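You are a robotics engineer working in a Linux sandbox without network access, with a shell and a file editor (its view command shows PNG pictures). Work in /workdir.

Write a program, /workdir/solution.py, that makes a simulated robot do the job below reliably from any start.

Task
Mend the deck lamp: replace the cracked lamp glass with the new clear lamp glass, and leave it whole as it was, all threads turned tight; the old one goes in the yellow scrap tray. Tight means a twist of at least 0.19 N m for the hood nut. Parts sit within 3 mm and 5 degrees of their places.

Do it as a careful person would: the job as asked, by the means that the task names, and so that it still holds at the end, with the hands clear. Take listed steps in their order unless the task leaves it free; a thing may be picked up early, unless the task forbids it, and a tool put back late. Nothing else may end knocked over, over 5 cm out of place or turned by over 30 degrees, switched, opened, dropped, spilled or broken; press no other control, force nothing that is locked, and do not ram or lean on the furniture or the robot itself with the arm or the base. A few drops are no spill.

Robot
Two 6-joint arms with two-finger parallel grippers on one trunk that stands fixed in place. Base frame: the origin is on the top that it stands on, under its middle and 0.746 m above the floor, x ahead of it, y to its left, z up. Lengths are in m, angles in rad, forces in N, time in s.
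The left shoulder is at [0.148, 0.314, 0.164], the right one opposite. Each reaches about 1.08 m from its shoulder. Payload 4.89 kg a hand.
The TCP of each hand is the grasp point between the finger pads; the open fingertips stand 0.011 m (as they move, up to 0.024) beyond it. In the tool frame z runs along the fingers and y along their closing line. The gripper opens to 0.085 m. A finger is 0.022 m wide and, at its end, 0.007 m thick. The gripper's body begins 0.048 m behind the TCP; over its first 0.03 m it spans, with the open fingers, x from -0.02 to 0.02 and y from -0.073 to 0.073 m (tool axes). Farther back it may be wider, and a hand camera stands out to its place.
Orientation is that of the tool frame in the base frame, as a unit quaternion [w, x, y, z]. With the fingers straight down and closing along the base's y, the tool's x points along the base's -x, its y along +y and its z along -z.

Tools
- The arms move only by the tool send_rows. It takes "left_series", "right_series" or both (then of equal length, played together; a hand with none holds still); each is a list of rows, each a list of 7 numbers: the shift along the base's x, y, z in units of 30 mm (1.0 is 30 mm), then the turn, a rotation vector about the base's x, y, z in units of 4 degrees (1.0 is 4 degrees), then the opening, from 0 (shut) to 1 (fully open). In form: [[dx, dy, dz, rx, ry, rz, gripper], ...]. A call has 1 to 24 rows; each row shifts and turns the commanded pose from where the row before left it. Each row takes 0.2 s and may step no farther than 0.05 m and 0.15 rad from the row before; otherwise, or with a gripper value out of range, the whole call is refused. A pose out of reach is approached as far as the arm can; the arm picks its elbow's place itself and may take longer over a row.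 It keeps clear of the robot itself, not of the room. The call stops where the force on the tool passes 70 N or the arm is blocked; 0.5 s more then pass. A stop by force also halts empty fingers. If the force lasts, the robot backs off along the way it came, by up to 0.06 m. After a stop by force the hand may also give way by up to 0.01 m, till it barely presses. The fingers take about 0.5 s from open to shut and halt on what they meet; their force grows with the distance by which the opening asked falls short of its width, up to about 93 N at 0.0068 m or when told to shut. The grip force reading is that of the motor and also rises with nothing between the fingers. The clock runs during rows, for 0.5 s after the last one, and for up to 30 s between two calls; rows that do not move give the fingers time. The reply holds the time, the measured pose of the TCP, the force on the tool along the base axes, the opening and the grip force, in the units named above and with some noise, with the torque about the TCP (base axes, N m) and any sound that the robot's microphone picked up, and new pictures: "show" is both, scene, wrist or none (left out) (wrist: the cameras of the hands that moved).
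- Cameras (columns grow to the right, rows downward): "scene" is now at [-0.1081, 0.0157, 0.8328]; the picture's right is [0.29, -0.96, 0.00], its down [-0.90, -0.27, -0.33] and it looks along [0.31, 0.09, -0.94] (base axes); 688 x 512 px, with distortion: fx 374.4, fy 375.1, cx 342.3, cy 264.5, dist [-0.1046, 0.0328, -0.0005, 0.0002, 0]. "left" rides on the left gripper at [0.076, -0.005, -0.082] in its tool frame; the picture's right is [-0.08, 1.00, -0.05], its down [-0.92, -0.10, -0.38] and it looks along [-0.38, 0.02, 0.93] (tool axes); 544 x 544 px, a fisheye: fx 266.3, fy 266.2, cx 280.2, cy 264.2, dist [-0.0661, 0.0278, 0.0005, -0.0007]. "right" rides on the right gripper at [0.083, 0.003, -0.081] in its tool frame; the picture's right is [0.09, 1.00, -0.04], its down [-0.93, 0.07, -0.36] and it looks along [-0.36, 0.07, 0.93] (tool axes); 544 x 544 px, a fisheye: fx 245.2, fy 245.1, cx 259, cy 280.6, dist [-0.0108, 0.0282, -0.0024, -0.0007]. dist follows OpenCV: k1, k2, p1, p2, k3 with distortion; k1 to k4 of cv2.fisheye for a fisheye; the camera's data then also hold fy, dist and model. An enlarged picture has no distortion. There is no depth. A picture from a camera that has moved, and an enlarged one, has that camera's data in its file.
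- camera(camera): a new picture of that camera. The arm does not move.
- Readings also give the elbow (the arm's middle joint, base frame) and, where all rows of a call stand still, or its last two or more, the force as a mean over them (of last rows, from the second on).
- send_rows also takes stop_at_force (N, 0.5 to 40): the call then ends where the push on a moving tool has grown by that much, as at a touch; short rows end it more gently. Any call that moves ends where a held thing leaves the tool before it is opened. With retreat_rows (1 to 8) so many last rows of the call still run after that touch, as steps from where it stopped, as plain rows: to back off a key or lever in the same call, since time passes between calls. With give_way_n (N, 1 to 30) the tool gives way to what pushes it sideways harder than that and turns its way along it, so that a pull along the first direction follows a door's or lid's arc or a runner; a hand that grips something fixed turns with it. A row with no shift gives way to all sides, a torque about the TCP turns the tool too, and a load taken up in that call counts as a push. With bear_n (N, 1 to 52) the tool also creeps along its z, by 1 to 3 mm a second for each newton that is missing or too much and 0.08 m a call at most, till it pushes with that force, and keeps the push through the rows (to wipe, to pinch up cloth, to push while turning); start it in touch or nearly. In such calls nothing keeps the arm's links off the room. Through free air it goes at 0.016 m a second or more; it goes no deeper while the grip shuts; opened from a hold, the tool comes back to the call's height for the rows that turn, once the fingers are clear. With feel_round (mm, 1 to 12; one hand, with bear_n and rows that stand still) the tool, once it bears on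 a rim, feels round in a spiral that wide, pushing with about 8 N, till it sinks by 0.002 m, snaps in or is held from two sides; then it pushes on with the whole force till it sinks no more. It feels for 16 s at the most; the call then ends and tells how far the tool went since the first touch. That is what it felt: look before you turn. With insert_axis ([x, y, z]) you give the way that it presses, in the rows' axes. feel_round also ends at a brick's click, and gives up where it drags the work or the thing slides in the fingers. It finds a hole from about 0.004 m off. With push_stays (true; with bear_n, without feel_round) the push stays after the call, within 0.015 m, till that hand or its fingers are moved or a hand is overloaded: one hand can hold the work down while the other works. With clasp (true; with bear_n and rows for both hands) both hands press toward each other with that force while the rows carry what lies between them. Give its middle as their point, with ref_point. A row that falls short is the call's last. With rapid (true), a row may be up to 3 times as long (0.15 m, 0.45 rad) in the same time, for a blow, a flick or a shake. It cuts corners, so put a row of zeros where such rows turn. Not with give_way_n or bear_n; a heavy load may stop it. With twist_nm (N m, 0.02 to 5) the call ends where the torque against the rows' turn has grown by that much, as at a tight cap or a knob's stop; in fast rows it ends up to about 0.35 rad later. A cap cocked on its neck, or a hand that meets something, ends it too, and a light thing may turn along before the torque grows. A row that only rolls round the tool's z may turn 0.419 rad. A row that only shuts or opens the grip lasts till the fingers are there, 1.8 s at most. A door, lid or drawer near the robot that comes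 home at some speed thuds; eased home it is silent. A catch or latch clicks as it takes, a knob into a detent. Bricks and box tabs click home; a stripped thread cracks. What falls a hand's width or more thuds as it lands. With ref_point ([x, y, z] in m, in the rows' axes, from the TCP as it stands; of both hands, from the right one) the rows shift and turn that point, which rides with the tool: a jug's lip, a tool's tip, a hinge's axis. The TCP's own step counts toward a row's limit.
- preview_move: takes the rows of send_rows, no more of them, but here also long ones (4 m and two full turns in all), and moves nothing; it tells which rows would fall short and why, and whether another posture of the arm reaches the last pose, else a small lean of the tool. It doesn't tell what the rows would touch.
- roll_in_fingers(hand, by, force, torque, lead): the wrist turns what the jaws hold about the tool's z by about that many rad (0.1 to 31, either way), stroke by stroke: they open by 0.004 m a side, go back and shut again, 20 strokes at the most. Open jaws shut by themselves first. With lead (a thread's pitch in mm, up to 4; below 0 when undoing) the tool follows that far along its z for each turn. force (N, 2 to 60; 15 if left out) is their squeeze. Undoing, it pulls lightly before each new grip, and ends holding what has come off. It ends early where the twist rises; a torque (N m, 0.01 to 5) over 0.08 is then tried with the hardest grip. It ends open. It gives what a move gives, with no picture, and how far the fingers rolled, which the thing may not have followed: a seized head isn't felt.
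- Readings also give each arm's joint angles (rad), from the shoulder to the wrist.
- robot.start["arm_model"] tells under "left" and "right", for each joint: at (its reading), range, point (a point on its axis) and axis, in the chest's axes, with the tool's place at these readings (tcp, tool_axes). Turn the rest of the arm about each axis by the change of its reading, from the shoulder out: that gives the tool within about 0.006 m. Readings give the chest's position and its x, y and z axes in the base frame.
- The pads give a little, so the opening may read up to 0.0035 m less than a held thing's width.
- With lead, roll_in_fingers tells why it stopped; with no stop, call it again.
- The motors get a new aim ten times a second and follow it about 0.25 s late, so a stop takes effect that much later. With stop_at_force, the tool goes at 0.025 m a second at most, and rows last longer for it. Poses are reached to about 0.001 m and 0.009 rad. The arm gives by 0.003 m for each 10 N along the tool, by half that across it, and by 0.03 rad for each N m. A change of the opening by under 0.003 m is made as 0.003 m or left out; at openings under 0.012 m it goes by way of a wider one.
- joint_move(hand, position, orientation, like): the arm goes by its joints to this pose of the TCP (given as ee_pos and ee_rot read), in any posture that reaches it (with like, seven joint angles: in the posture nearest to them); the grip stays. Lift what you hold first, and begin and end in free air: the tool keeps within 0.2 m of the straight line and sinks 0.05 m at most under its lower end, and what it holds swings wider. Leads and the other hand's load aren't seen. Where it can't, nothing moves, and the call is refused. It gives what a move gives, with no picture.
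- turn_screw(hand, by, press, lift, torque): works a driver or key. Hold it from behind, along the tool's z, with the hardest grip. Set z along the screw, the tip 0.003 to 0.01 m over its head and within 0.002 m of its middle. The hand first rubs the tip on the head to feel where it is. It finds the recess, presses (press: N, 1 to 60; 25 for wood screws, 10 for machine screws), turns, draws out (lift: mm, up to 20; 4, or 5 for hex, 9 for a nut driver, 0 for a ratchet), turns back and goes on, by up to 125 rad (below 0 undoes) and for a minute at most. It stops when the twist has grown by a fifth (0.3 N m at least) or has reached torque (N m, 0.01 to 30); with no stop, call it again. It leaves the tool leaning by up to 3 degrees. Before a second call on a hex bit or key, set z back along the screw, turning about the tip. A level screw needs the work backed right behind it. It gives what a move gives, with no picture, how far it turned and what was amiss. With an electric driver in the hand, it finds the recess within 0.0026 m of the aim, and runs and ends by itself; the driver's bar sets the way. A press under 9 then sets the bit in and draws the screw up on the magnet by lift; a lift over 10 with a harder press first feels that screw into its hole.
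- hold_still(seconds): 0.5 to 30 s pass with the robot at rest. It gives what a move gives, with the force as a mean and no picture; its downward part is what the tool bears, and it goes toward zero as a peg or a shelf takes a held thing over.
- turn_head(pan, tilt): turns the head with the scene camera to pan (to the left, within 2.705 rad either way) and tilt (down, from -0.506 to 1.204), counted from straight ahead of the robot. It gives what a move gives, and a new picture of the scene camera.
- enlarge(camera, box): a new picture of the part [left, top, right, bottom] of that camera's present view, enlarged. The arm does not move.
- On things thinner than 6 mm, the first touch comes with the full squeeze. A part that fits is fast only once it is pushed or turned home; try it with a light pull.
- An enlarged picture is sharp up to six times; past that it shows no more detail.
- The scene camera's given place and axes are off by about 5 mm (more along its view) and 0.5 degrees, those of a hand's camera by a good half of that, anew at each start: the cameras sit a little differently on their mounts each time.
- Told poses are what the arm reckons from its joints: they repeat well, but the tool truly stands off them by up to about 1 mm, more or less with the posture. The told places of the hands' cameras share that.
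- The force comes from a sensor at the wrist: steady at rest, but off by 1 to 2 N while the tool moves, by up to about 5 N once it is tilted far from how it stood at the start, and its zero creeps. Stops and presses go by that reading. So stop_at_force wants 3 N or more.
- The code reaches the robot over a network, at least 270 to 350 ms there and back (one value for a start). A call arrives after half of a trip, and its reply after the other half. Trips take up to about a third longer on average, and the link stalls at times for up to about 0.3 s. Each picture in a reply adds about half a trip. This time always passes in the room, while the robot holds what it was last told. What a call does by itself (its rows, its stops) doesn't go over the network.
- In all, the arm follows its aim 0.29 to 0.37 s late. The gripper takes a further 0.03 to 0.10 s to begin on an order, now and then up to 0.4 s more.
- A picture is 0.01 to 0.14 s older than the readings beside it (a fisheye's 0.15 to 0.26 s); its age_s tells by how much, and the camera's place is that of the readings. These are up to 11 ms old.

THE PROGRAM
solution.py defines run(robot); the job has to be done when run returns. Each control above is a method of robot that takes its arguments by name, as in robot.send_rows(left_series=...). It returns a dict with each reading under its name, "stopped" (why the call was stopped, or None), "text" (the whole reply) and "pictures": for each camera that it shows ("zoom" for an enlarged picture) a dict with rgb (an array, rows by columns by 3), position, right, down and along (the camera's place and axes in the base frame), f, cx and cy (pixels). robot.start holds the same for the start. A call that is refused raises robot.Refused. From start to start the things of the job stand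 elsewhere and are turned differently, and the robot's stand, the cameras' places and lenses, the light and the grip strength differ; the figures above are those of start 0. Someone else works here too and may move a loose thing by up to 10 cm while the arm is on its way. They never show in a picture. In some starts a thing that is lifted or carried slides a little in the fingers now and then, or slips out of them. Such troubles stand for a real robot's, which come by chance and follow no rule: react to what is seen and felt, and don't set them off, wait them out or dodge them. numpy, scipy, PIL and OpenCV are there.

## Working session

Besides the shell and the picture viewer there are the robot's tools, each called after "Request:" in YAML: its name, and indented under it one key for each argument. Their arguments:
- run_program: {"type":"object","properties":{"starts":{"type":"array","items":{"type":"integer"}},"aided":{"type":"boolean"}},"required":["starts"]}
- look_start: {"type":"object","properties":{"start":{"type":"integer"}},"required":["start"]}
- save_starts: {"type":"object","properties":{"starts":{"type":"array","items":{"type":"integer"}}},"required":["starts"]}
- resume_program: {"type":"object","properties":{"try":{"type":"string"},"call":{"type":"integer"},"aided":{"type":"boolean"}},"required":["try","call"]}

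Start 0 reads:
time: 0.0
left_ee_pos: [0.3851, 0.5163, 0.3621]
left_ee_rot: [0.0, 0.0, 1.0, 0.0]
left_force: [-0.2, -0.2, 0.1]
left_wrist_torque: [0.01, -0.03, 0.0]
left_gripper_width: 0.085
left_grasp_force: 0.0
left_joint angles: [-0.695, -0.429, 0.0, 1.862, 1.433, 1.571, -0.695]
left_elbow: [-0.0712, 0.3008, 0.55]
right_ee_pos: [0.5134, -0.2819, 0.2725]
right_ee_rot: [0.001, 0.0, 1.0, 0.001]
right_force: [-0.2, -0.2, -0.2]
right_wrist_torque: [0.03, -0.02, 0.0]
right_gripper_width: 0.085
right_grasp_force: 0.0
right_joint angles: [0.009, -0.073, 0.0, 1.833, 1.761, 1.569, 0.009]
right_elbow: [0.0289, -0.413, 0.588]
chest position: [-0.0001, -0.0001, 0.164]
chest axes: [[1.0, 0.0, 0.0], [0.0, 1.0, 0.0], [0.0, 0.0, 1.0]]
head pan, tilt: [0.293, 1.237]
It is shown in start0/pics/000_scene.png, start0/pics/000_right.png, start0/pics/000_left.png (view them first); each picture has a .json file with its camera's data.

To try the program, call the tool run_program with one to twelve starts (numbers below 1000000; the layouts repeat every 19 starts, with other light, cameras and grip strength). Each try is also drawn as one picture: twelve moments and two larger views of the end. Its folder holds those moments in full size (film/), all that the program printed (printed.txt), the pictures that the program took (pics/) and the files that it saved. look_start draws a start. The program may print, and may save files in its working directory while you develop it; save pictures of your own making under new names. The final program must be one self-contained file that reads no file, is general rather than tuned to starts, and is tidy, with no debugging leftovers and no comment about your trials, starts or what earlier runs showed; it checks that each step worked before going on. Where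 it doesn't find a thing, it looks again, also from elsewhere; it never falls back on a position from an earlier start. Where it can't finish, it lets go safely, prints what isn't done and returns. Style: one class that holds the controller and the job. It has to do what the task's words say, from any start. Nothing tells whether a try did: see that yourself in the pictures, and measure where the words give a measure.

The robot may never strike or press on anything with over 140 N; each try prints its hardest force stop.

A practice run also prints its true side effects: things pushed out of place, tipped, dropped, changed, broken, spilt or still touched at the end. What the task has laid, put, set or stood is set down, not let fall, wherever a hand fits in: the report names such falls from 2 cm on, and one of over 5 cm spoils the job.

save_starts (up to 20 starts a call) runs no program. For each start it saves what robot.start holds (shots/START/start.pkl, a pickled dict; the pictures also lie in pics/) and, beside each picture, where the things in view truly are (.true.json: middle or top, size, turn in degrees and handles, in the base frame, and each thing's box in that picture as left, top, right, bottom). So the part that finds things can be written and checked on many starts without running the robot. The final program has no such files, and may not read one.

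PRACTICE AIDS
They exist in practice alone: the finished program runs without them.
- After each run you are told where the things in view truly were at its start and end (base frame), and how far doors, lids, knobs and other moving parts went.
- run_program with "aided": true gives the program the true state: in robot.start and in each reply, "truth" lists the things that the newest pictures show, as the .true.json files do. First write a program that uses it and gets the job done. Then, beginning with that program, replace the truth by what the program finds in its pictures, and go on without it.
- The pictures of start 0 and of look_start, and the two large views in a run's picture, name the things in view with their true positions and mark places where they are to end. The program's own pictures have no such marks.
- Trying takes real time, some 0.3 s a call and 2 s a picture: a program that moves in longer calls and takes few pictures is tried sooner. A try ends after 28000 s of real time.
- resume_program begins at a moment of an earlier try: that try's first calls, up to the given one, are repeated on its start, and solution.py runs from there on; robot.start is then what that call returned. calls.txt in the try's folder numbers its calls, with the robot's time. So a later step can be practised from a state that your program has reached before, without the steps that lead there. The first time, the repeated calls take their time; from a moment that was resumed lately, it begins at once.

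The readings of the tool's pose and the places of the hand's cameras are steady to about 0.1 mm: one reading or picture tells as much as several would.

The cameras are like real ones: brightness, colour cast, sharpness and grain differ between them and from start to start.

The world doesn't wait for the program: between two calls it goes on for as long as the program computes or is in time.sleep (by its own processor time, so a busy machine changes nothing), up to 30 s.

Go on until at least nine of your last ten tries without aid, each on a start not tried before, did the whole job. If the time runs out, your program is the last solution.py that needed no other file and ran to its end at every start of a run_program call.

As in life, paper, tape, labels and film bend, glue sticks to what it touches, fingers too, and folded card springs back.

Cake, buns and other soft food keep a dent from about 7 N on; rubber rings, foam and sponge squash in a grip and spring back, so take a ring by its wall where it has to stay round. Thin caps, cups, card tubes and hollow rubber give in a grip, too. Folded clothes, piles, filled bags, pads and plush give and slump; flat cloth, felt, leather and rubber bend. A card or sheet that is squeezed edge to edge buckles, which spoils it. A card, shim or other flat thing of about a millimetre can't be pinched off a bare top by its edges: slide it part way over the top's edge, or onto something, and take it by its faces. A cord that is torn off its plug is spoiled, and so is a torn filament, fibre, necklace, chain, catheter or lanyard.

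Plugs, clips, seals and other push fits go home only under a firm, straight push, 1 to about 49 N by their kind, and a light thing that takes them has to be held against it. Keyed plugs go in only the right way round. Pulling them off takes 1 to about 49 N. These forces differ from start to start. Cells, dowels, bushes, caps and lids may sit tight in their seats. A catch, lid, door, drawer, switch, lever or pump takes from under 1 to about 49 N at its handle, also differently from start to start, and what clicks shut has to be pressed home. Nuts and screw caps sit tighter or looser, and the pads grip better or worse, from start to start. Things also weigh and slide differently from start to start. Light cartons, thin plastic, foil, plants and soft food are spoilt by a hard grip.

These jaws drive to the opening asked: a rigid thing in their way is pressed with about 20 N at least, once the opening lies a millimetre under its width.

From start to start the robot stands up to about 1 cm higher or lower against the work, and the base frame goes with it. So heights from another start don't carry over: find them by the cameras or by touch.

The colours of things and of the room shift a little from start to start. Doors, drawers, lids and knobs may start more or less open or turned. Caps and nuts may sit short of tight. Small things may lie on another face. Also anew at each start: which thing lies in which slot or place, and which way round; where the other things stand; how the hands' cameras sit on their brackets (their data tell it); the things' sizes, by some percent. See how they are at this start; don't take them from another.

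```bash
cd /workdir; ls -laR . | head -50; cat start0/pics/*.json; nproc; free -g; python3 -c "import cv2, scipy, numpy; print(cv2.__version__, scipy.__version__, numpy.__version__)"
```

```text
.:
total 16
drwxr-xr-x  4 agent agent 4096 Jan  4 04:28 .
drwxr-xr-x 22 root  root  4096 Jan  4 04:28 ..
drwxr-xr-x  2 agent agent 4096 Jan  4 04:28 pics
drwxr-xr-x  3 agent agent 4096 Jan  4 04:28 start0

./pics:
total 8
drwxr-xr-x 2 agent agent 4096 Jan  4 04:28 .
drwxr-xr-x 4 agent agent 4096 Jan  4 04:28 ..

./start0:
total 12
drwxr-xr-x 3 agent agent 4096 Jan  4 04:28 .
drwxr-xr-x 4 agent agent 4096 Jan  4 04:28 ..
drwxr-xr-x 2 agent agent 4096 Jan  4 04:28 pics

./start0/pics:
total 1264
drwxr-xr-x 2 agent agent   4096 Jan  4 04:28 .
drwxr-xr-x 3 agent agent   4096 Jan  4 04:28 ..
-rw-r--r-- 1 agent agent    273 Jan  1  1970 000_left.json
-rw-r--r-- 1 agent agent 368699 Jan  1  1970 000_left.png
-rw-r--r-- 1 agent agent    276 Jan  1  1970 000_right.json
-rw-r--r-- 1 agent agent 348936 Jan  1  1970 000_right.png
-rw-r--r-- 1 agent agent    278 Jan  1  1970 000_scene.json
-rw-r--r-- 1 agent agent 547353 Jan  1  1970 000_scene.png
{"position": [0.3102, 0.511, 0.4447], "right": [0.0839, 0.9951, 0.0523], "down": [0.9216, -0.0974, 0.3757], "along": [0.379, 0.0167, -0.9252], "f": 266.3, "cx": 280.2, "cy": 264.2, "fy": 266.2, "dist": [-0.0661, 0.0278, 0.0005, -0.0007], "model": "fisheye", "age_s": 0.212}{"position": [0.4296, -0.2801, 0.3538], "right": [-0.0848, 0.9956, 0.0406], "down": [0.9288, 0.0643, 0.365], "along": [0.3607, 0.0686, -0.9301], "f": 245.2, "cx": 259.0, "cy": 280.6, "fy": 245.1, "dist": [-0.0108, 0.0282, -0.0024, -0.0007], "model": "fisheye", "age_s": 0.225}{"position": [-0.1081, 0.0157, 0.8328], "right": [0.2895, -0.9572, 0.0], "down": [-0.9043, -0.2735, -0.3277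], "along": [0.3136, 0.0949, -0.9448], "f": 374.4, "cx": 342.3, "cy": 264.5, "fy": 375.1, "dist": [-0.1046, 0.0328, -0.0005, 0.0002, 0], "model": "radial", "age_s": 0.031}2
               total        used        free      shared  buff/cache   available
Mem:               3           0           3           0           0           3
Swap:              0           0           0
4.12.0 1.16.1 2.3.5
```

View /workdir/start0/pics/000_scene.png

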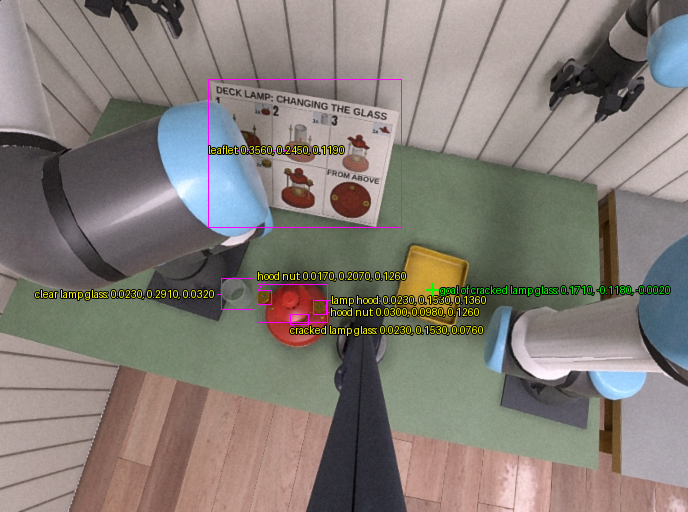

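View /workdir/start0/pics/000_right.png

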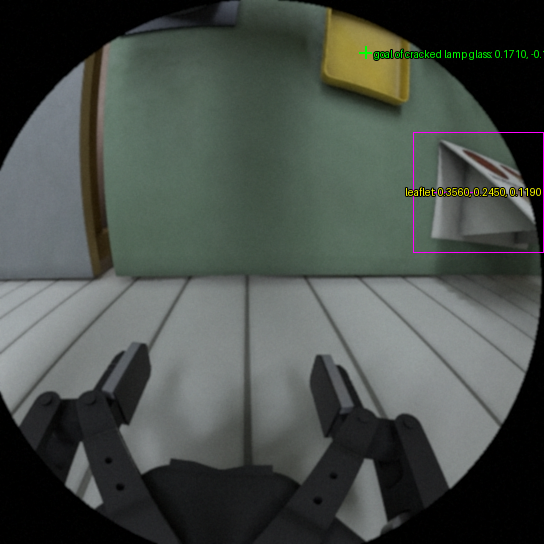

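View /workdir/start0/pics/000_left.png

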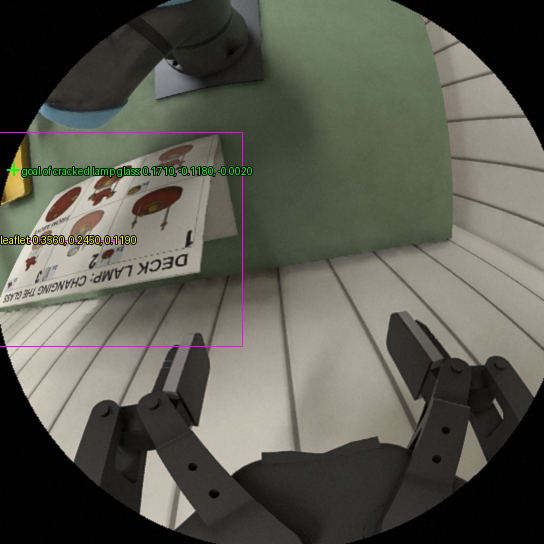

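Request:
save_starts:
  starts: [0,1,2,3,4,5,6,7,8,9,10,11,12,13,14,15,16,17,18]

```text
shots/0: start.pkl, pics/000_scene.true.json, pics/000_right.true.json, pics/000_left.true.json
shots/1: start.pkl, pics/000_scene.true.json, pics/000_right.true.json, pics/000_left.true.json
shots/2: start.pkl, pics/000_scene.true.json, pics/000_right.true.json, pics/000_left.true.json
shots/3: start.pkl, pics/000_scene.true.json, pics/000_right.true.json, pics/000_left.true.json
shots/4: start.pkl, pics/000_scene.true.json, pics/000_right.true.json, pics/000_left.true.json
shots/5: start.pkl, pics/000_scene.true.json, pics/000_right.true.json, pics/000_left.true.json
shots/6: start.pkl, pics/000_scene.true.json, pics/000_right.true.json, pics/000_left.true.json
shots/7: start.pkl, pics/000_scene.true.json, pics/000_right.true.json, pics/000_left.true.json
shots/8: start.pkl, pics/000_scene.true.json, pics/000_right.true.json, pics/000_left.true.json
start 9: the simulator could not run this start; take another
shots/10: start.pkl, pics/000_scene.true.json, pics/000_right.true.json, pics/000_left.true.json
shots/11: start.pkl, pics/000_scene.true.json, pics/000_right.true.json, pics/000_left.true.json
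shots/12: start.pkl, pics/000_scene.true.json, pics/000_right.true.json, pics/000_left.true.json
shots/13: start.pkl, pics/000_scene.true.json, pics/000_right.true.json, pics/000_left.true.json
shots/14: start.pkl, pics/000_scene.true.json, pics/000_right.true.json, pics/000_left.true.json
shots/15: start.pkl, pics/000_scene.true.json, pics/000_right.true.json, pics/000_left.true.json
shots/16: start.pkl, pics/000_scene.true.json, pics/000_right.true.json, pics/000_left.true.json
shots/17: start.pkl, pics/000_scene.true.json, pics/000_right.true.json, pics/000_left.true.json
shots/18: start.pkl, pics/000_scene.true.json, pics/000_right.true.json, pics/000_left.true.json
```

```bash
cd /workdir; ls shots/0/pics; cat shots/0/pics/000_scene.true.json; echo; python3 -c "
import pickle, numpy as np
s=pickle.load(open('shots/0/start.pkl','rb'))
for k,v in s.items():
    if k=='pictures':
        for c,p in v.items():
            print(c,{a:(b if a!='rgb' else b.shape) for a,b in p.items()})
    else: print(k,repr(v))
"
```

```text
000_left.json
000_left.png
000_left.true.json
000_right.json
000_right.png
000_right.true.json
000_scene.json
000_scene.png
000_scene.true.json
{"time_s": 0.0, "things": [{"name": "clear lamp glass", "centre": [0.023, 0.291, 0.032], "size": [0.053, 0.052, 0.076], "yaw": -46.0, "tilt": 0, "foot_top_z": [-0.006, 0.07], "box": [221, 278, 253, 309]}, {"name": "lamp hood", "centre": [0.023, 0.153, 0.136], "size": [0.133, 0.074, 0.057], "yaw": -83.0, "tilt": 0, "foot_top_z": [0.108, 0.164], "box": [257, 284, 327, 322]}, {"name": "hood nut", "centre": [0.017, 0.207, 0.126], "size": [0.025, 0.025, 0.013], "yaw": -83.0, "tilt": 0, "foot_top_z": [0.12, 0.133], "box": [257, 290, 271, 304]}, {"name": "hood nut", "centre": [0.03, 0.098, 0.126], "size": [0.025,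 0.025, 0.013], "yaw": -83.0, "tilt": 0, "foot_top_z": [0.12, 0.133], "box": [313, 300, 326, 314]}, {"name": "cracked lamp glass", "centre": [0.023, 0.153, 0.076], "size": [0.053, 0.052, 0.076], "yaw": -83.0, "tilt": 0, "foot_top_z": [0.038, 0.114], "box": [290, 314, 308, 324]}, {"name": "yellow scrap tray", "top": [0.171, -0.118, -0.002], "size": [0.134, 0.154], "yaw": -91.0}, {"name": "leaflet", "centre": [0.356, 0.245, 0.119], "size": [0.394, 0.181, 0.249], "yaw": -85.0, "tilt": 0, "foot_top_z": [-0.006, 0.243], "box": [208, 79, 401, 227]}]}
stopped None
text 'time: 0.0\nleft_ee_pos: [0.3851, 0.5163, 0.3621]\nleft_ee_rot: [0.0, 0.0, 1.0, 0.0]\nleft_force: [-0.2, -0.2, 0.1]\nleft_wrist_torque: [0.01, -0.03, 0.0]\nleft_gripper_width: 0.085\nleft_grasp_force: 0.0\nleft_joint angles: [-0.695, -0.429, 0.0, 1.862, 1.433, 1.571, -0.695]\nleft_elbow: [-0.0712, 0.3008, 0.55]\nright_ee_pos: [0.5134, -0.2819, 0.2725]\nright_ee_rot: [0.001, 0.0, 1.0, 0.001]\nright_force: [-0.2, -0.2, -0.2]\nright_wrist_torque: [0.03, -0.02, 0.0]\nright_gripper_width: 0.085\nright_grasp_force: 0.0\nright_joint angles: [0.009, -0.073, 0.0, 1.833, 1.761, 1.569, 0.009]\nright_elbow: [0.0289, -0.413, 0.588]\nchest position: [-0.0001, -0.0001, 0.164]\nchest axes: [[1.0, 0.0, 0.0], [0.0, 1.0, 0.0], [0.0, 0.0, 1.0]]\nhead pan, tilt: [0.293, 1.237]'
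time 0.0
left_ee_pos [0.3851, 0.5163, 0.3621]
left_ee_rot [0.0, 0.0, 1.0, 0.0]
left_force [-0.2, -0.2, 0.1]
left_wrist_torque [0.01, -0.03, 0.0]
left_gripper_width 0.085
left_grasp_force 0.0
left_joint angles [-0.695, -0.429, 0.0, 1.862, 1.433, 1.571, -0.695]
left_elbow [-0.0712, 0.3008, 0.55]
right_ee_pos [0.5134, -0.2819, 0.2725]
right_ee_rot [0.001, 0.0, 1.0, 0.001]
right_force [-0.2, -0.2, -0.2]
right_wrist_torque [0.03, -0.02, 0.0]
right_gripper_width 0.085
right_grasp_force 0.0
right_joint angles [0.009, -0.073, 0.0, 1.833, 1.761, 1.569, 0.009]
right_elbow [0.0289, -0.413, 0.588]
chest position [-0.0001, -0.0001, 0.164]
chest axes [[1.0, 0.0, 0.0], [0.0, 1.0, 0.0], [0.0, 0.0, 1.0]]
head pan, tilt [0.293, 1.237]
scene {'position': array([-0.1081,  0.0157,  0.8328]), 'right': array([ 0.2895, -0.9572,  0.    ]), 'down': array([-0.9043, -0.2735, -0.3277]), 'along': array([ 0.3136,  0.0949, -0.9448]), 'f': 374.4, 'cx': 342.3, 'cy': 264.5, 'fy': 375.1, 'dist': array([-0.1046,  0.0328, -0.0005,  0.0002,  0.    ]), 'model': 'radial', 'age_s': 0.031, 'rgb': (512, 688, 3)}
right {'position': array([ 0.4296, -0.2801,  0.3538]), 'right': array([-0.0848,  0.9956,  0.0406]), 'down': array([0.9288, 0.0643, 0.365 ]), 'along': array([ 0.3607,  0.0686, -0.9301]), 'f': 245.2, 'cx': 259.0, 'cy': 280.6, 'fy': 245.1, 'dist': array([-0.0108,  0.0282, -0.0024, -0.0007]), 'model': 'fisheye', 'age_s': 0.225, 'rgb': (544, 544, 3)}
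left {'position': array([0.3102, 0.511 , 0.4447]), 'right': array([0.0839, 0.9951, 0.0523]), 'down': array([ 0.9216, -0.0974,  0.3757]), 'along': array([ 0.379 ,  0.0167, -0.9252]), 'f': 266.3, 'cx': 280.2, 'cy': 264.2, 'fy': 266.2, 'dist': array([-0.0661,  0.0278,  0.0005, -0.0007]), 'model': 'fisheye', 'age_s': 0.212, 'rgb': (544, 544, 3)}
arm_model {'left': {'at': [-0.69482, -0.42918, 0.00017, 1.86262, 1.43379, 1.57045, -0.69534], 'range': [[-2.96706, 2.96706], [-1.65806, 1.95477], [0.0, 0.0], [0.03491, 2.86234], [-1.15192, 4.76475], [-2.96706, 2.96706], [-3.05433, 3.05433]], 'point': [[0.06, 0.42, 0.0], [0.1484, 0.314, 0.0], [0.1484, 0.314, 0.0], [-0.0714, 0.3014, 0.3865], [0.2269, 0.55, 0.4402], [0.3082, 0.4525, 0.4402], [0.3851, 0.5165, 0.3402]], 'axis': [[0.0, 0.0, -1.0], [-0.6403, 0.7681, 0.0], [0.0, 0.0, 0.0], [-0.6403, 0.7681, 0.0], [0.6403, -0.7681, 0.0], [0.7681, 0.6403, 0.0004], [-0.0005, 0.0, 1.0]], 'slides': [False, False, False, False, False, False, False], 'tcp': [0.3851, 0.5165, 0.1982], 'tool_axes': [[-1.0, 0.0005, -0.0005], [0.0005, 1.0, 0.0], [0.0005, 0.0, -1.0]]}, 'right': {'at': [0.0082, -0.07278, 0.0, 1.83242, 1.76104, 1.56905, 0.0082], 'range': [[-2.96706, 2.96706], [-1.65806, 1.95477], [0.0, 0.0], [0.03491, 2.86234], [-1.15192, 4.76475], [-2.96706, 2.96706], [-3.05433, 3.05433]], 'point': [[0.06, -0.42, 0.0], [0.0589, -0.282, 0.0], [0.0589, -0.282, 0.0], [0.029, -0.4133, 0.4239], [0.414, -0.4101, 0.3503], [0.413, -0.2831, 0.3503], [0.5131, -0.2821, 0.2505]], 'axis': [[0.0, 0.0, 1.0], [-0.0083, 1.0, 0.0], [0.0, 0.0, 0.0], [-0.0083, 1.0, 0.0], [0.0083, -1.0, 0.0], [-1.0, -0.0083, -0.0014], [0.0014, 0.0018, -1.0]], 'slides': [False, False, False, False, False, False, False], 'tcp': [0.5133, -0.2818, 0.1084], 'tool_axes': [[-1.0, -0.0001, -0.0014],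 [-0.0001, 1.0, 0.0018], [0.0014, 0.0018, -1.0]]}}
```

```bash
cd /workdir; python3 -c "
import json,glob,pickle
for i in range(19):
    try: t=json.load(open(f'shots/{i}/pics/000_scene.true.json'))
    except Exception as e: print(i,e); continue
    s=pickle.load(open(f'shots/{i}/start.pkl','rb'))
    print(i, s['left_ee_pos'], s['right_ee_pos'], s['pictures']['scene']['position'], s.get('head pan, tilt'))
    for x in (t if isinstance(t,list) else t['things']): print('    ',x)
"
```

```text
0 [0.3851, 0.5163, 0.3621] [0.5134, -0.2819, 0.2725] [-0.1081  0.0157  0.8328] [0.293, 1.237]
     {'name': 'clear lamp glass', 'centre': [0.023, 0.291, 0.032], 'size': [0.053, 0.052, 0.076], 'yaw': -46.0, 'tilt': 0, 'foot_top_z': [-0.006, 0.07], 'box': [221, 278, 253, 309]}
     {'name': 'lamp hood', 'centre': [0.023, 0.153, 0.136], 'size': [0.133, 0.074, 0.057], 'yaw': -83.0, 'tilt': 0, 'foot_top_z': [0.108, 0.164], 'box': [257, 284, 327, 322]}
     {'name': 'hood nut', 'centre': [0.017, 0.207, 0.126], 'size': [0.025, 0.025, 0.013], 'yaw': -83.0, 'tilt': 0, 'foot_top_z': [0.12, 0.133], 'box': [257, 290, 271, 304]}
     {'name': 'hood nut', 'centre': [0.03, 0.098, 0.126], 'size': [0.025, 0.025, 0.013], 'yaw': -83.0, 'tilt': 0, 'foot_top_z': [0.12, 0.133], 'box': [313, 300, 326, 314]}
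     {'name': 'cracked lamp glass', 'centre': [0.023, 0.153, 0.076], 'size': [0.053, 0.052, 0.076], 'yaw': -83.0, 'tilt': 0, 'foot_top_z': [0.038, 0.114], 'box': [290, 314, 308, 324]}
     {'name': 'yellow scrap tray', 'top': [0.171, -0.118, -0.002], 'size': [0.134, 0.154], 'yaw': -91.0}
     {'name': 'leaflet', 'centre': [0.356, 0.245, 0.119], 'size': [0.394, 0.181, 0.249], 'yaw': -85.0, 'tilt': 0, 'foot_top_z': [-0.006, 0.243], 'box': [208, 79, 401, 227]}
1 [0.2538, 0.2942, 0.4006] [0.5132, -0.2821, 0.2714] [-0.1111  0.0207  0.832 ] [0.401, 1.251]
     {'name': 'clear lamp glass', 'centre': [0.157, 0.331, 0.039], 'size': [0.057, 0.056, 0.082], 'yaw': -136.0, 'tilt': 0, 'foot_top_z': [-0.002, 0.08], 'box': [268, 205, 289, 218]}
     {'name': 'lamp hood', 'centre': [0.164, 0.126, 0.151], 'size': [0.143, 0.08, 0.061], 'yaw': -96.0, 'tilt': 0, 'foot_top_z': [0.12, 0.181], 'box': [319, 216, 373, 248]}
     {'name': 'hood nut', 'centre': [0.171, 0.185, 0.14], 'size': [0.027, 0.027, 0.014], 'yaw': -96.0, 'tilt': 0, 'foot_top_z': [0.133, 0.148], 'box': [320, 212, 330, 225]}
     {'name': 'hood nut', 'centre': [0.157, 0.067, 0.14], 'size': [0.027, 0.027, 0.014], 'yaw': -96.0, 'tilt': 0, 'foot_top_z': [0.133, 0.148], 'box': [360, 233, 372, 246]}
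     {'name': 'cracked lamp glass', 'centre': [0.164, 0.126, 0.086], 'size': [0.057, 0.056, 0.082], 'yaw': -96.0, 'tilt': 0, 'foot_top_z': [0.045, 0.127], 'box': [335, 242, 355, 251]}
     {'name': 'yellow scrap tray', 'top': [0.168, -0.135, 0.002], 'size': [0.134, 0.155], 'yaw': -78.0}
     {'name': 'leaflet', 'centre': [0.491, 0.193, 0.133], 'size': [0.429, 0.197, 0.271], 'yaw': -100.0, 'tilt': 0, 'foot_top_z': [-0.002, 0.268], 'box': [294, 47, 459, 209]}
     {'name': 'deck lamp', 'centre': [0.164, 0.126, 0.072], 'size': [0.154, 0.154, 0.149], 'yaw': -96.0, 'tilt': 0, 'foot_top_z': [-0.002, 0.147], 'box': [318, 217, 372, 272]}
2 [0.441, 0.6732, 0.3734] [0.5604, 0.0261, 0.3227] [-0.1007  0.0332  0.8441] [0.511, 1.054]
     {'name': 'clear lamp glass', 'centre': [0.262, 0.318, 0.037], 'size': [0.056, 0.054, 0.079], 'yaw': -65.0, 'tilt': 0, 'foot_top_z': [-0.002, 0.077], 'box': [314, 242, 327, 275]}
     {'name': 'lamp hood', 'centre': [0.137, 0.129, 0.146], 'size': [0.139, 0.077, 0.059], 'yaw': -94.0, 'tilt': 0, 'foot_top_z': [0.116, 0.176], 'box': [328, 303, 391, 343]}
     {'name': 'hood nut', 'centre': [0.142, 0.187, 0.136], 'size': [0.026, 0.026, 0.014], 'yaw': -94.0, 'tilt': 0, 'foot_top_z': [0.129, 0.143], 'box': [330, 298, 343, 311]}
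     {'name': 'hood nut', 'centre': [0.133, 0.072, 0.136], 'size': [0.026, 0.026, 0.014], 'yaw': -94.0, 'tilt': 0, 'foot_top_z': [0.129, 0.143], 'box': [376, 326, 390, 340]}
     {'name': 'cracked lamp glass', 'centre': [0.137, 0.129, 0.083], 'size': [0.056, 0.054, 0.079], 'yaw': -94.0, 'tilt': 0, 'foot_top_z': [0.043, 0.123], 'box': [346, 334, 369, 343]}
     {'name': 'yellow scrap tray', 'top': [0.177, -0.057, 0.002], 'size': [0.142, 0.153], 'yaw': -97.0}
     {'name': 'leaflet', 'centre': [0.427, 0.07, 0.14], 'size': [0.451, 0.207, 0.285], 'yaw': -102.0, 'tilt': 0, 'foot_top_z': [-0.002, 0.283], 'box': [339, 127, 562, 338]}
3 [0.5805, 0.3779, 0.3358] [0.5601, -0.0309, 0.3441] [-0.1077 -0.0096  0.832 ] [-0.183, 1.251]
     {'name': 'clear lamp glass', 'centre': [0.142, 0.208, 0.04], 'size': [0.058, 0.057, 0.083], 'yaw': -124.0, 'tilt': 0, 'foot_top_z': [-0.002, 0.082], 'box': [228, 272, 259, 301]}
     {'name': 'lamp hood', 'centre': [0.137, 0.054, 0.154], 'size': [0.146, 0.081, 0.062], 'yaw': -91.0, 'tilt': 0, 'foot_top_z': [0.123, 0.185], 'box': [267, 251, 329, 285]}
     {'name': 'hood nut', 'centre': [0.138, 0.115, 0.143], 'size': [0.027, 0.027, 0.015], 'yaw': -91.0, 'tilt': 0, 'foot_top_z': [0.136, 0.151], 'box': [264, 265, 277, 278]}
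     {'name': 'hood nut', 'centre': [0.137, -0.006, 0.143], 'size': [0.027, 0.027, 0.015], 'yaw': -91.0, 'tilt': 0, 'foot_top_z': [0.136, 0.151], 'box': [316, 256, 328, 269]}
     {'name': 'cracked lamp glass', 'centre': [0.137, 0.054, 0.088], 'size': [0.058, 0.057, 0.083], 'yaw': -91.0, 'tilt': 0, 'foot_top_z': [0.046, 0.129], 'box': [293, 277, 313, 289]}
     {'name': 'yellow scrap tray', 'top': [0.095, -0.238, 0.003], 'size': [0.141, 0.163], 'yaw': -105.0}
     {'name': 'leaflet', 'centre': [0.476, 0.133, 0.123], 'size': [0.396, 0.182, 0.25], 'yaw': -91.0, 'tilt': 0, 'foot_top_z': [-0.002, 0.249], 'box': [157, 97, 331, 219]}
4 [0.5133, 0.2812, 0.3242] [0.5604, 0.0288, 0.3242] [-0.1044  0.0167  0.8355] [0.29, 1.189]
     {'name': 'clear lamp glass', 'centre': [0.187, 0.347, 0.041], 'size': [0.06, 0.059, 0.086], 'yaw': -91.0, 'tilt': 0, 'foot_top_z': [-0.002, 0.084], 'box': [239, 228, 274, 263]}
     {'name': 'lamp hood', 'centre': [0.145, 0.147, 0.159], 'size': [0.151, 0.084, 0.065], 'yaw': -91.0, 'tilt': 0, 'foot_top_z': [0.127, 0.191], 'box': [292, 252, 368, 292]}
     {'name': 'hood nut', 'centre': [0.146, 0.209, 0.148], 'size': [0.028, 0.028, 0.015], 'yaw': -91.0, 'tilt': 0, 'foot_top_z': [0.141, 0.156], 'box': [292, 253, 307, 268]}
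     {'name': 'hood nut', 'centre': [0.145, 0.085, 0.148], 'size': [0.028, 0.028, 0.015], 'yaw': -91.0, 'tilt': 0, 'foot_top_z': [0.141, 0.156], 'box': [352, 269, 367, 286]}
     {'name': 'cracked lamp glass', 'centre': [0.145, 0.147, 0.091], 'size': [0.06, 0.059, 0.086], 'yaw': -91.0, 'tilt': 0, 'foot_top_z': [0.048, 0.134], 'box': [319, 284, 346, 298]}
     {'name': 'yellow scrap tray', 'top': [0.142, -0.143, 0.003], 'size': [0.13, 0.165], 'yaw': -91.0}
     {'name': 'leaflet', 'centre': [0.444, 0.144, 0.122], 'size': [0.392, 0.18, 0.247], 'yaw': -91.0, 'tilt': 0, 'foot_top_z': [-0.002, 0.246], 'box': [288, 84, 473, 238]}
5 [0.6087, 0.4261, 0.3752] [0.4658, -0.0914, 0.3701] [-0.1031  0.0062  0.835 ] [0.11, 1.199]
     {'name': 'clear lamp glass', 'centre': [0.076, 0.186, 0.034], 'size': [0.055, 0.053, 0.078], 'yaw': -101.0, 'tilt': 0, 'foot_top_z': [-0.005, 0.073], 'box': [239, 284, 275, 322]}
     {'name': 'lamp hood', 'centre': [0.142, 0.046, 0.141], 'size': [0.137, 0.076, 0.059], 'yaw': -94.0, 'tilt': 0, 'foot_top_z': [0.112, 0.171], 'box': [293, 244, 369, 286]}
     {'name': 'hood nut', 'centre': [0.147, 0.103, 0.131], 'size': [0.025, 0.025, 0.014], 'yaw': -94.0, 'tilt': 0, 'foot_top_z': [0.125, 0.138], 'box': [293, 249, 308, 265]}
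     {'name': 'hood nut', 'centre': [0.138, -0.011, 0.131], 'size': [0.025, 0.025, 0.014], 'yaw': -94.0, 'tilt': 0, 'foot_top_z': [0.125, 0.138], 'box': [356, 260, 371, 277]}
     {'name': 'cracked lamp glass', 'centre': [0.142, 0.046, 0.079], 'size': [0.055, 0.053, 0.078], 'yaw': -94.0, 'tilt': 0, 'foot_top_z': [0.04, 0.118], 'box': [319, 280, 346, 292]}
     {'name': 'yellow scrap tray', 'top': [0.124, -0.188, -0.001], 'size': [0.137, 0.162], 'yaw': -88.0}
     {'name': 'leaflet', 'centre': [0.372, 0.068, 0.126], 'size': [0.415, 0.191, 0.262], 'yaw': -100.0, 'tilt': 0, 'foot_top_z': [-0.005, 0.257], 'box': [233, 66, 459, 248]}
6 [0.513, 0.2815, 0.3148] [0.3832, 0.061, 0.3161] [-0.1097  0.0172  0.8321] [0.33, 1.251]
     {'name': 'clear lamp glass', 'centre': [0.172, 0.339, 0.04], 'size': [0.06, 0.059, 0.086], 'yaw': -89.0, 'tilt': 0, 'foot_top_z': [-0.004, 0.083], 'box': [245, 185, 278, 213]}
     {'name': 'lamp hood', 'centre': [0.134, 0.138, 0.158], 'size': [0.151, 0.084, 0.065], 'yaw': -89.0, 'tilt': 0, 'foot_top_z': [0.125, 0.19], 'box': [297, 210, 371, 251]}
     {'name': 'hood nut', 'centre': [0.133, 0.201, 0.147], 'size': [0.028, 0.028, 0.015], 'yaw': -89.0, 'tilt': 0, 'foot_top_z': [0.139, 0.154], 'box': [298, 211, 313, 227]}
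     {'name': 'hood nut', 'centre': [0.135, 0.076, 0.147], 'size': [0.028, 0.028, 0.015], 'yaw': -89.0, 'tilt': 0, 'foot_top_z': [0.139, 0.154], 'box': [358, 230, 373, 245]}
     {'name': 'cracked lamp glass', 'centre': [0.134, 0.138, 0.089], 'size': [0.06, 0.059, 0.086], 'yaw': -89.0, 'tilt': 0, 'foot_top_z': [0.046, 0.132], 'box': [323, 245, 350, 257]}
     {'name': 'yellow scrap tray', 'top': [0.138, -0.152, 0.0], 'size': [0.133, 0.168], 'yaw': -89.0}
     {'name': 'leaflet', 'centre': [0.433, 0.142, 0.13], 'size': [0.422, 0.194, 0.267], 'yaw': -89.0, 'tilt': 0, 'foot_top_z': [-0.004, 0.263], 'box': [285, 28, 497, 203]}
     {'name': 'deck lamp', 'centre': [0.134, 0.138, 0.075], 'size': [0.162, 0.162, 0.157], 'yaw': -89.0, 'tilt': 0, 'foot_top_z': [-0.004, 0.153], 'box': [302, 217, 373, 285]}
7 [0.5699, 0.4629, 0.3676] [0.513, -0.2819, 0.2724] [-0.1071 -0.0243  0.8356] [-0.431, 1.187]
     {'name': 'clear lamp glass', 'centre': [0.075, 0.229, 0.033], 'size': [0.052, 0.051, 0.075], 'yaw': -85.0, 'tilt': 0, 'foot_top_z': [-0.004, 0.07], 'box': [231, 343, 261, 365]}
     {'name': 'lamp hood', 'centre': [0.138, 0.04, 0.135], 'size': [0.13, 0.073, 0.056], 'yaw': -94.0, 'tilt': 0, 'foot_top_z': [0.107, 0.163], 'box': [273, 283, 324, 312]}
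     {'name': 'hood nut', 'centre': [0.142, 0.094, 0.125], 'size': [0.024, 0.024, 0.013], 'yaw': -94.0, 'tilt': 0, 'foot_top_z': [0.119, 0.132], 'box': [271, 298, 282, 309]}
     {'name': 'hood nut', 'centre': [0.134, -0.014, 0.125], 'size': [0.024, 0.024, 0.013], 'yaw': -94.0, 'tilt': 0, 'foot_top_z': [0.119, 0.132], 'box': [312, 284, 322, 295]}
     {'name': 'cracked lamp glass', 'centre': [0.138, 0.04, 0.076], 'size': [0.052, 0.051, 0.075], 'yaw': -94.0, 'tilt': 0, 'foot_top_z': [0.038, 0.113], 'box': [297, 301, 313, 314]}
     {'name': 'yellow scrap tray', 'top': [0.057, -0.234, -0.001], 'size': [0.125, 0.171], 'yaw': -96.0}
8 [0.4613, 0.3197, 0.312] [0.4714, -0.0515, 0.4024] [-0.1012 -0.0062  0.8363] [-0.105, 1.176]
     {'name': 'clear lamp glass', 'centre': [0.116, 0.224, 0.038], 'size': [0.057, 0.056, 0.082], 'yaw': -111.0, 'tilt': 0, 'foot_top_z': [-0.003, 0.079], 'box': [235, 304, 263, 334]}
     {'name': 'lamp hood', 'centre': [0.139, 0.039, 0.15], 'size': [0.144, 0.08, 0.062], 'yaw': -95.0, 'tilt': 0, 'foot_top_z': [0.119, 0.181], 'box': [286, 276, 348, 310]}
     {'name': 'hood nut', 'centre': [0.144, 0.099, 0.14], 'size': [0.027, 0.027, 0.014], 'yaw': -95.0, 'tilt': 0, 'foot_top_z': [0.133, 0.147], 'box': [284, 286, 296, 298]}
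     {'name': 'hood nut', 'centre': [0.134, -0.02, 0.14], 'size': [0.027, 0.027, 0.014], 'yaw': -95.0, 'tilt': 0, 'foot_top_z': [0.133, 0.147], 'box': [336, 285, 349, 297]}
     {'name': 'cracked lamp glass', 'centre': [0.139, 0.039, 0.085], 'size': [0.057, 0.056, 0.082], 'yaw': -95.0, 'tilt': 0, 'foot_top_z': [0.044, 0.126], 'box': [310, 303, 331, 314]}
     {'name': 'yellow scrap tray', 'top': [0.08, -0.248, 0.001], 'size': [0.13, 0.169], 'yaw': -65.0}
     {'name': 'leaflet', 'centre': [0.468, 0.081, 0.12], 'size': [0.391, 0.179, 0.247], 'yaw': -86.0, 'tilt': 0, 'foot_top_z': [-0.003, 0.244], 'box': [204, 123, 368, 241]}
9 [Errno 2] No such file or directory: 'shots/9/pics/000_scene.true.json'
10 [0.5862, 0.2877, 0.3701] [0.4627, -0.1055, 0.3877] [-0.1073 -0.0075  0.8321] [-0.141, 1.251]
     {'name': 'clear lamp glass', 'centre': [0.237, 0.158, 0.037], 'size': [0.053, 0.051, 0.075], 'yaw': -116.0, 'tilt': 0, 'foot_top_z': [-0.001, 0.074], 'box': [243, 229, 272, 260]}
     {'name': 'lamp hood', 'centre': [0.151, 0.033, 0.14], 'size': [0.132, 0.073, 0.056], 'yaw': -96.0, 'tilt': 0, 'foot_top_z': [0.111, 0.168], 'box': [278, 243, 341, 277]}
     {'name': 'hood nut', 'centre': [0.156, 0.087, 0.13], 'size': [0.024, 0.024, 0.013], 'yaw': -96.0, 'tilt': 0, 'foot_top_z': [0.124, 0.137], 'box': [277, 253, 290, 266]}
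     {'name': 'hood nut', 'centre': [0.145, -0.022, 0.13], 'size': [0.024, 0.024, 0.013], 'yaw': -96.0, 'tilt': 0, 'foot_top_z': [0.124, 0.137], 'box': [329, 251, 341, 264]}
     {'name': 'cracked lamp glass', 'centre': [0.151, 0.033, 0.08], 'size': [0.053, 0.051, 0.075], 'yaw': -96.0, 'tilt': 0, 'foot_top_z': [0.042, 0.118], 'box': [303, 269, 324, 281]}
     {'name': 'yellow scrap tray', 'top': [0.109, -0.202, 0.003], 'size': [0.138, 0.176], 'yaw': -128.0}
     {'name': 'leaflet', 'centre': [0.437, 0.025, 0.129], 'size': [0.411, 0.188, 0.259], 'yaw': -107.0, 'tilt': 0, 'foot_top_z': [-0.001, 0.259], 'box': [205, 79, 396, 218]}
11 [0.4874, 0.2779, 0.3635] [0.5354, -0.168, 0.3137] [-1.021e-01 -1.000e-04  8.355e-01] [-0.003, 1.19]
     {'name': 'clear lamp glass', 'centre': [0.199, 0.217, 0.032], 'size': [0.058, 0.056, 0.082], 'yaw': -83.0, 'tilt': 0, 'foot_top_z': [-0.01, 0.073], 'box': [232, 261, 267, 300]}
     {'name': 'lamp hood', 'centre': [0.15, 0.027, 0.144], 'size': [0.144, 0.08, 0.062], 'yaw': -93.0, 'tilt': 0, 'foot_top_z': [0.113, 0.175], 'box': [298, 268, 375, 309]}
     {'name': 'hood nut', 'centre': [0.153, 0.087, 0.134], 'size': [0.027, 0.027, 0.014], 'yaw': -93.0, 'tilt': 0, 'foot_top_z': [0.127, 0.141], 'box': [297, 277, 312, 293]}
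     {'name': 'hood nut', 'centre': [0.147, -0.033, 0.134], 'size': [0.027, 0.027, 0.014], 'yaw': -93.0, 'tilt': 0, 'foot_top_z': [0.127, 0.141], 'box': [360, 280, 376, 295]}
     {'name': 'cracked lamp glass', 'centre': [0.15, 0.027, 0.079], 'size': [0.058, 0.056, 0.082], 'yaw': -93.0, 'tilt': 0, 'foot_top_z': [0.038, 0.12], 'box': [325, 303, 351, 314]}
     {'name': 'yellow scrap tray', 'top': [0.115, -0.228, -0.006], 'size': [0.13, 0.171], 'yaw': -118.0}
     {'name': 'leaflet', 'centre': [0.386, 0.059, 0.125], 'size': [0.425, 0.195, 0.269], 'yaw': -87.0, 'tilt': 0, 'foot_top_z': [-0.01, 0.259], 'box': [204, 113, 431, 255]}
12 [0.5131, 0.2818, 0.2724] [0.3882, 0.0066, 0.3472] [-0.0936  0.0068  0.8429] [0.101, 1.072]
     {'name': 'clear lamp glass', 'centre': [0.107, 0.297, 0.033], 'size': [0.053, 0.052, 0.075], 'yaw': -59.0, 'tilt': 0, 'foot_top_z': [-0.005, 0.071]}
     {'name': 'lamp hood', 'centre': [0.136, 0.151, 0.136], 'size': [0.132, 0.074, 0.057], 'yaw': -89.0, 'tilt': 0, 'foot_top_z': [0.108, 0.164], 'box': [268, 311, 331, 345]}
     {'name': 'hood nut', 'centre': [0.135, 0.205, 0.127], 'size': [0.025, 0.025, 0.013], 'yaw': -89.0, 'tilt': 0, 'foot_top_z': [0.12, 0.133], 'box': [268, 318, 281, 331]}
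     {'name': 'hood nut', 'centre': [0.138, 0.096, 0.127], 'size': [0.025, 0.025, 0.013], 'yaw': -89.0, 'tilt': 0, 'foot_top_z': [0.12, 0.133], 'box': [319, 322, 331, 335]}
     {'name': 'cracked lamp glass', 'centre': [0.136, 0.151, 0.076], 'size': [0.053, 0.052, 0.075], 'yaw': -89.0, 'tilt': 0, 'foot_top_z': [0.039, 0.114], 'box': [295, 336, 317, 349]}
     {'name': 'yellow scrap tray', 'top': [0.089, -0.147, -0.001], 'size': [0.141, 0.167], 'yaw': -83.0}
     {'name': 'leaflet', 'centre': [0.47, 0.209, 0.118], 'size': [0.39, 0.179, 0.247], 'yaw': -107.0, 'tilt': 0, 'foot_top_z': [-0.005, 0.242], 'box': [232, 132, 381, 277]}
     {'name': 'deck lamp', 'centre': [0.136, 0.151, 0.064], 'size': [0.142, 0.142, 0.137], 'yaw': -89.0, 'tilt': 0, 'foot_top_z': [-0.005, 0.132], 'box': [272, 312, 336, 373]}
13 [0.2664, 0.2824, 0.3909] [0.4679, 0.0817, 0.3132] [-0.0932  0.0052  0.8432] [0.077, 1.066]
     {'name': 'clear lamp glass', 'centre': [0.186, 0.341, 0.036], 'size': [0.06, 0.058, 0.085], 'yaw': -92.0, 'tilt': 0, 'foot_top_z': [-0.007, 0.078], 'box': [174, 303, 212, 335]}
     {'name': 'lamp hood', 'centre': [0.14, 0.142, 0.152], 'size': [0.149, 0.083, 0.064], 'yaw': -92.0, 'tilt': 0, 'foot_top_z': [0.12, 0.184], 'box': [232, 313, 307, 354]}
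     {'name': 'hood nut', 'centre': [0.142, 0.204, 0.141], 'size': [0.028, 0.028, 0.015], 'yaw': -92.0, 'tilt': 0, 'foot_top_z': [0.134, 0.149], 'box': [231, 321, 246, 337]}
     {'name': 'hood nut', 'centre': [0.138, 0.081, 0.141], 'size': [0.028, 0.028, 0.015], 'yaw': -92.0, 'tilt': 0, 'foot_top_z': [0.134, 0.149], 'box': [292, 327, 307, 343]}
     {'name': 'cracked lamp glass', 'centre': [0.14, 0.142, 0.085], 'size': [0.06, 0.058, 0.085], 'yaw': -92.0, 'tilt': 0, 'foot_top_z': [0.042, 0.127], 'box': [264, 343, 289, 359]}
     {'name': 'yellow scrap tray', 'top': [0.131, -0.147, -0.003], 'size': [0.133, 0.174], 'yaw': -92.0}
     {'name': 'leaflet', 'centre': [0.438, 0.133, 0.13], 'size': [0.435, 0.2, 0.275], 'yaw': -92.0, 'tilt': 0, 'foot_top_z': [-0.007, 0.268], 'box': [196, 148, 392, 285]}
     {'name': 'deck lamp', 'centre': [0.14, 0.142, 0.07], 'size': [0.16, 0.16, 0.155], 'yaw': -92.0, 'tilt': 0, 'foot_top_z': [-0.007, 0.148], 'box': [237, 317, 312, 388]}
14 [0.4354, 0.4787, 0.3096] [0.3874, 0.0264, 0.3242] [-0.1119  0.0227  0.8321] [0.442, 1.251]
     {'name': 'clear lamp glass', 'centre': [0.082, 0.29, 0.029], 'size': [0.053, 0.052, 0.076], 'yaw': -122.0, 'tilt': 0, 'foot_top_z': [-0.009, 0.067], 'box': [259, 228, 285, 257]}
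     {'name': 'lamp hood', 'centre': [0.14, 0.143, 0.133], 'size': [0.133, 0.074, 0.057], 'yaw': -90.0, 'tilt': 0, 'foot_top_z': [0.104, 0.162], 'box': [306, 219, 363, 251]}
     {'name': 'hood nut', 'centre': [0.141, 0.198, 0.123], 'size': [0.025, 0.025, 0.013], 'yaw': -90.0, 'tilt': 0, 'foot_top_z': [0.117, 0.13], 'box': [307, 218, 319, 230]}
     {'name': 'hood nut', 'centre': [0.14, 0.087, 0.123], 'size': [0.025, 0.025, 0.013], 'yaw': -90.0, 'tilt': 0, 'foot_top_z': [0.117, 0.13], 'box': [351, 237, 363, 249]}
     {'name': 'cracked lamp glass', 'centre': [0.14, 0.143, 0.073], 'size': [0.053, 0.052, 0.076], 'yaw': -90.0, 'tilt': 0, 'foot_top_z': [0.035, 0.111], 'box': [324, 248, 345, 256]}
     {'name': 'yellow scrap tray', 'top': [0.166, -0.035, -0.005], 'size': [0.127, 0.174], 'yaw': -93.0}
     {'name': 'leaflet', 'centre': [0.425, 0.096, 0.114], 'size': [0.39, 0.179, 0.246], 'yaw': -72.0, 'tilt': 0, 'foot_top_z': [-0.009, 0.237], 'box': [320, 88, 496, 209]}
     {'name': 'scrap tray', 'centre': [0.166, -0.035, 0.007], 'size': [0.133, 0.181, 0.032], 'yaw': -93.0, 'tilt': 0, 'foot_top_z': [-0.009, 0.023], 'box': [363, 229, 438, 312]}
     {'name': 'deck lamp', 'centre': [0.14, 0.143, 0.06], 'size': [0.143, 0.143, 0.138], 'yaw': -90.0, 'tilt': 0, 'foot_top_z': [-0.009, 0.129], 'box': [306, 221, 362, 277]}
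15 [0.3734, 0.202, 0.2722] [0.5133, -0.2822, 0.2721] [-0.0988  0.0191  0.8404] [0.302, 1.108]
     {'name': 'clear lamp glass', 'centre': [0.183, 0.341, 0.037], 'size': [0.054, 0.053, 0.078], 'yaw': -100.0, 'tilt': 0, 'foot_top_z': [-0.002, 0.076], 'box': [268, 248, 292, 276]}
     {'name': 'lamp hood', 'centre': [0.108, 0.149, 0.144], 'size': [0.136, 0.076, 0.058], 'yaw': -92.0, 'tilt': 0, 'foot_top_z': [0.114, 0.173], 'box': [304, 281, 359, 311]}
     {'name': 'hood nut', 'centre': [0.11, 0.205, 0.134], 'size': [0.025, 0.025, 0.014], 'yaw': -92.0, 'tilt': 0, 'foot_top_z': [0.127, 0.141], 'box': [305, 282, 316, 293]}
     {'name': 'hood nut', 'centre': [0.107, 0.093, 0.134], 'size': [0.025, 0.025, 0.014], 'yaw': -92.0, 'tilt': 0, 'foot_top_z': [0.127, 0.141], 'box': [348, 295, 359, 307]}
     {'name': 'cracked lamp glass', 'centre': [0.108, 0.149, 0.082], 'size': [0.054, 0.053, 0.078], 'yaw': -92.0, 'tilt': 0, 'foot_top_z': [0.043, 0.121], 'box': [325, 305, 344, 314]}
     {'name': 'yellow scrap tray', 'top': [0.082, -0.152, 0.003], 'size': [0.139, 0.163], 'yaw': -79.0}
     {'name': 'leaflet', 'centre': [0.375, 0.19, 0.122], 'size': [0.391, 0.179, 0.247], 'yaw': -100.0, 'tilt': 0, 'foot_top_z': [-0.002, 0.246], 'box': [283, 144, 429, 276]}
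     {'name': 'deck lamp', 'centre': [0.108, 0.149, 0.069], 'size': [0.146, 0.146, 0.141], 'yaw': -92.0, 'tilt': 0, 'foot_top_z': [-0.002, 0.14], 'box': [307, 282, 360, 335]}
16 [0.3272, 0.2856, 0.1683] [0.3271, -0.2858, 0.168] [-0.1093  0.0212  0.8333] [0.396, 1.229]
     {'name': 'clear lamp glass', 'centre': [0.213, 0.354, 0.032], 'size': [0.056, 0.054, 0.079], 'yaw': -76.0, 'tilt': 0, 'foot_top_z': [-0.007, 0.072], 'box': [253, 180, 283, 217]}
     {'name': 'lamp hood', 'centre': [0.091, 0.142, 0.141], 'size': [0.139, 0.077, 0.06], 'yaw': -90.0, 'tilt': 0, 'foot_top_z': [0.111, 0.17], 'box': [295, 247, 364, 285]}
     {'name': 'hood nut', 'centre': [0.092, 0.199, 0.131], 'size': [0.026, 0.026, 0.014], 'yaw': -90.0, 'tilt': 0, 'foot_top_z': [0.124, 0.138], 'box': [295, 246, 309, 260]}
     {'name': 'hood nut', 'centre': [0.091, 0.084, 0.131], 'size': [0.026, 0.026, 0.014], 'yaw': -90.0, 'tilt': 0, 'foot_top_z': [0.124, 0.138], 'box': [349, 268, 363, 283]}
     {'name': 'cracked lamp glass', 'centre': [0.091, 0.14, 0.078], 'size': [0.056, 0.054, 0.079], 'yaw': -90.0, 'tilt': 0, 'foot_top_z': [0.038, 0.118], 'box': [319, 280, 343, 290]}
     {'name': 'yellow scrap tray', 'top': [0.184, -0.104, -0.003], 'size': [0.125, 0.177], 'yaw': -82.0}
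     {'name': 'leaflet', 'centre': [0.39, 0.279, 0.119], 'size': [0.4, 0.183, 0.252], 'yaw': -99.0, 'tilt': 0, 'foot_top_z': [-0.007, 0.245], 'box': [244, 34, 426, 224]}
     {'name': 'scrap tray', 'centre': [0.184, -0.104, 0.009], 'size': [0.131, 0.183, 0.032], 'yaw': -82.0, 'tilt': 0, 'foot_top_z': [-0.007, 0.025], 'box': [411, 241, 483, 332]}
     {'name': 'deck lamp', 'centre': [0.091, 0.142, 0.065], 'size': [0.149, 0.149, 0.144], 'yaw': -90.0, 'tilt': 0, 'foot_top_z': [-0.007, 0.137], 'box': [296, 249, 364, 315]}
17 [0.2592, 0.3979, 0.3664] [0.5604, 0.02, 0.3375] [-0.1001  0.0069  0.8372] [0.115, 1.161]
     {'name': 'clear lamp glass', 'centre': [0.211, 0.318, 0.036], 'size': [0.06, 0.059, 0.086], 'yaw': -94.0, 'tilt': 0, 'foot_top_z': [-0.007, 0.079]}
     {'name': 'lamp hood', 'centre': [0.156, 0.121, 0.154], 'size': [0.15, 0.084, 0.064], 'yaw': -94.0, 'tilt': 0, 'foot_top_z': [0.121, 0.186], 'box': [265, 250, 333, 285]}
     {'name': 'hood nut', 'centre': [0.161, 0.183, 0.143], 'size': [0.028, 0.028, 0.015], 'yaw': -94.0, 'tilt': 0, 'foot_top_z': [0.135, 0.15], 'box': [264, 254, 278, 268]}
     {'name': 'hood nut', 'centre': [0.152, 0.059, 0.143], 'size': [0.028, 0.028, 0.015], 'yaw': -94.0, 'tilt': 0, 'foot_top_z': [0.135, 0.15], 'box': [319, 264, 332, 277]}
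     {'name': 'cracked lamp glass', 'centre': [0.156, 0.121, 0.086], 'size': [0.06, 0.059, 0.086], 'yaw': -94.0, 'tilt': 0, 'foot_top_z': [0.043, 0.128], 'box': [291, 277, 315, 291]}
     {'name': 'yellow scrap tray', 'top': [0.135, -0.168, -0.003], 'size': [0.14, 0.161], 'yaw': -94.0}
     {'name': 'leaflet', 'centre': [0.454, 0.099, 0.123], 'size': [0.411, 0.189, 0.26], 'yaw': -94.0, 'tilt': 0, 'foot_top_z': [-0.007, 0.253], 'box': [245, 102, 416, 231]}
18 [0.3022, 0.3662, 0.3757] [0.3863, 0.0417, 0.4113] [-0.1046 -0.0021  0.8336] [-0.038, 1.223]
     {'name': 'clear lamp glass', 'centre': [0.196, 0.318, 0.038], 'size': [0.06, 0.059, 0.086], 'yaw': -94.0, 'tilt': 0, 'foot_top_z': [-0.005, 0.081], 'box': [175, 243, 212, 265]}
     {'name': 'lamp hood', 'centre': [0.142, 0.121, 0.156], 'size': [0.15, 0.084, 0.064], 'yaw': -94.0, 'tilt': 0, 'foot_top_z': [0.124, 0.188], 'box': [232, 248, 306, 289]}
     {'name': 'hood nut', 'centre': [0.147, 0.183, 0.145], 'size': [0.028, 0.028, 0.015], 'yaw': -94.0, 'tilt': 0, 'foot_top_z': [0.137, 0.152], 'box': [230, 258, 245, 273]}
     {'name': 'hood nut', 'centre': [0.138, 0.059, 0.145], 'size': [0.028, 0.028, 0.015], 'yaw': -94.0, 'tilt': 0, 'foot_top_z': [0.137, 0.152], 'box': [292, 260, 306, 276]}
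     {'name': 'cracked lamp glass', 'centre': [0.142, 0.121, 0.088], 'size': [0.06, 0.059, 0.086], 'yaw': -94.0, 'tilt': 0, 'foot_top_z': [0.045, 0.131], 'box': [265, 276, 289, 294]}
     {'name': 'yellow scrap tray', 'top': [0.121, -0.168, 0.0], 'size': [0.143, 0.169], 'yaw': -94.0}
     {'name': 'leaflet', 'centre': [0.44, 0.1, 0.122], 'size': [0.402, 0.184, 0.254], 'yaw': -94.0, 'tilt': 0, 'foot_top_z': [-0.005, 0.249], 'box': [183, 90, 375, 213]}
```

```bash
cd /workdir; mkdir -p v; python3 -c "
import cv2, numpy as np
ids=[0,1,2,3,4,5,6,7,8,10,11,12,13,14,15,16,17,18]
for k in range(3):
    ims=[]
    for i in ids[k*6:k*6+6]:
        im=cv2.imread(f'shots/{i}/pics/000_scene.png'); cv2.putText(im,str(i),(10,30),0,1,(0,0,255),2); ims.append(im)
    cv2.imwrite(f'v/scenes{k}.png',np.vstack([np.hstack(ims[:3]),np.hstack(ims[3:])]))
"
```

```text
(no output)
```

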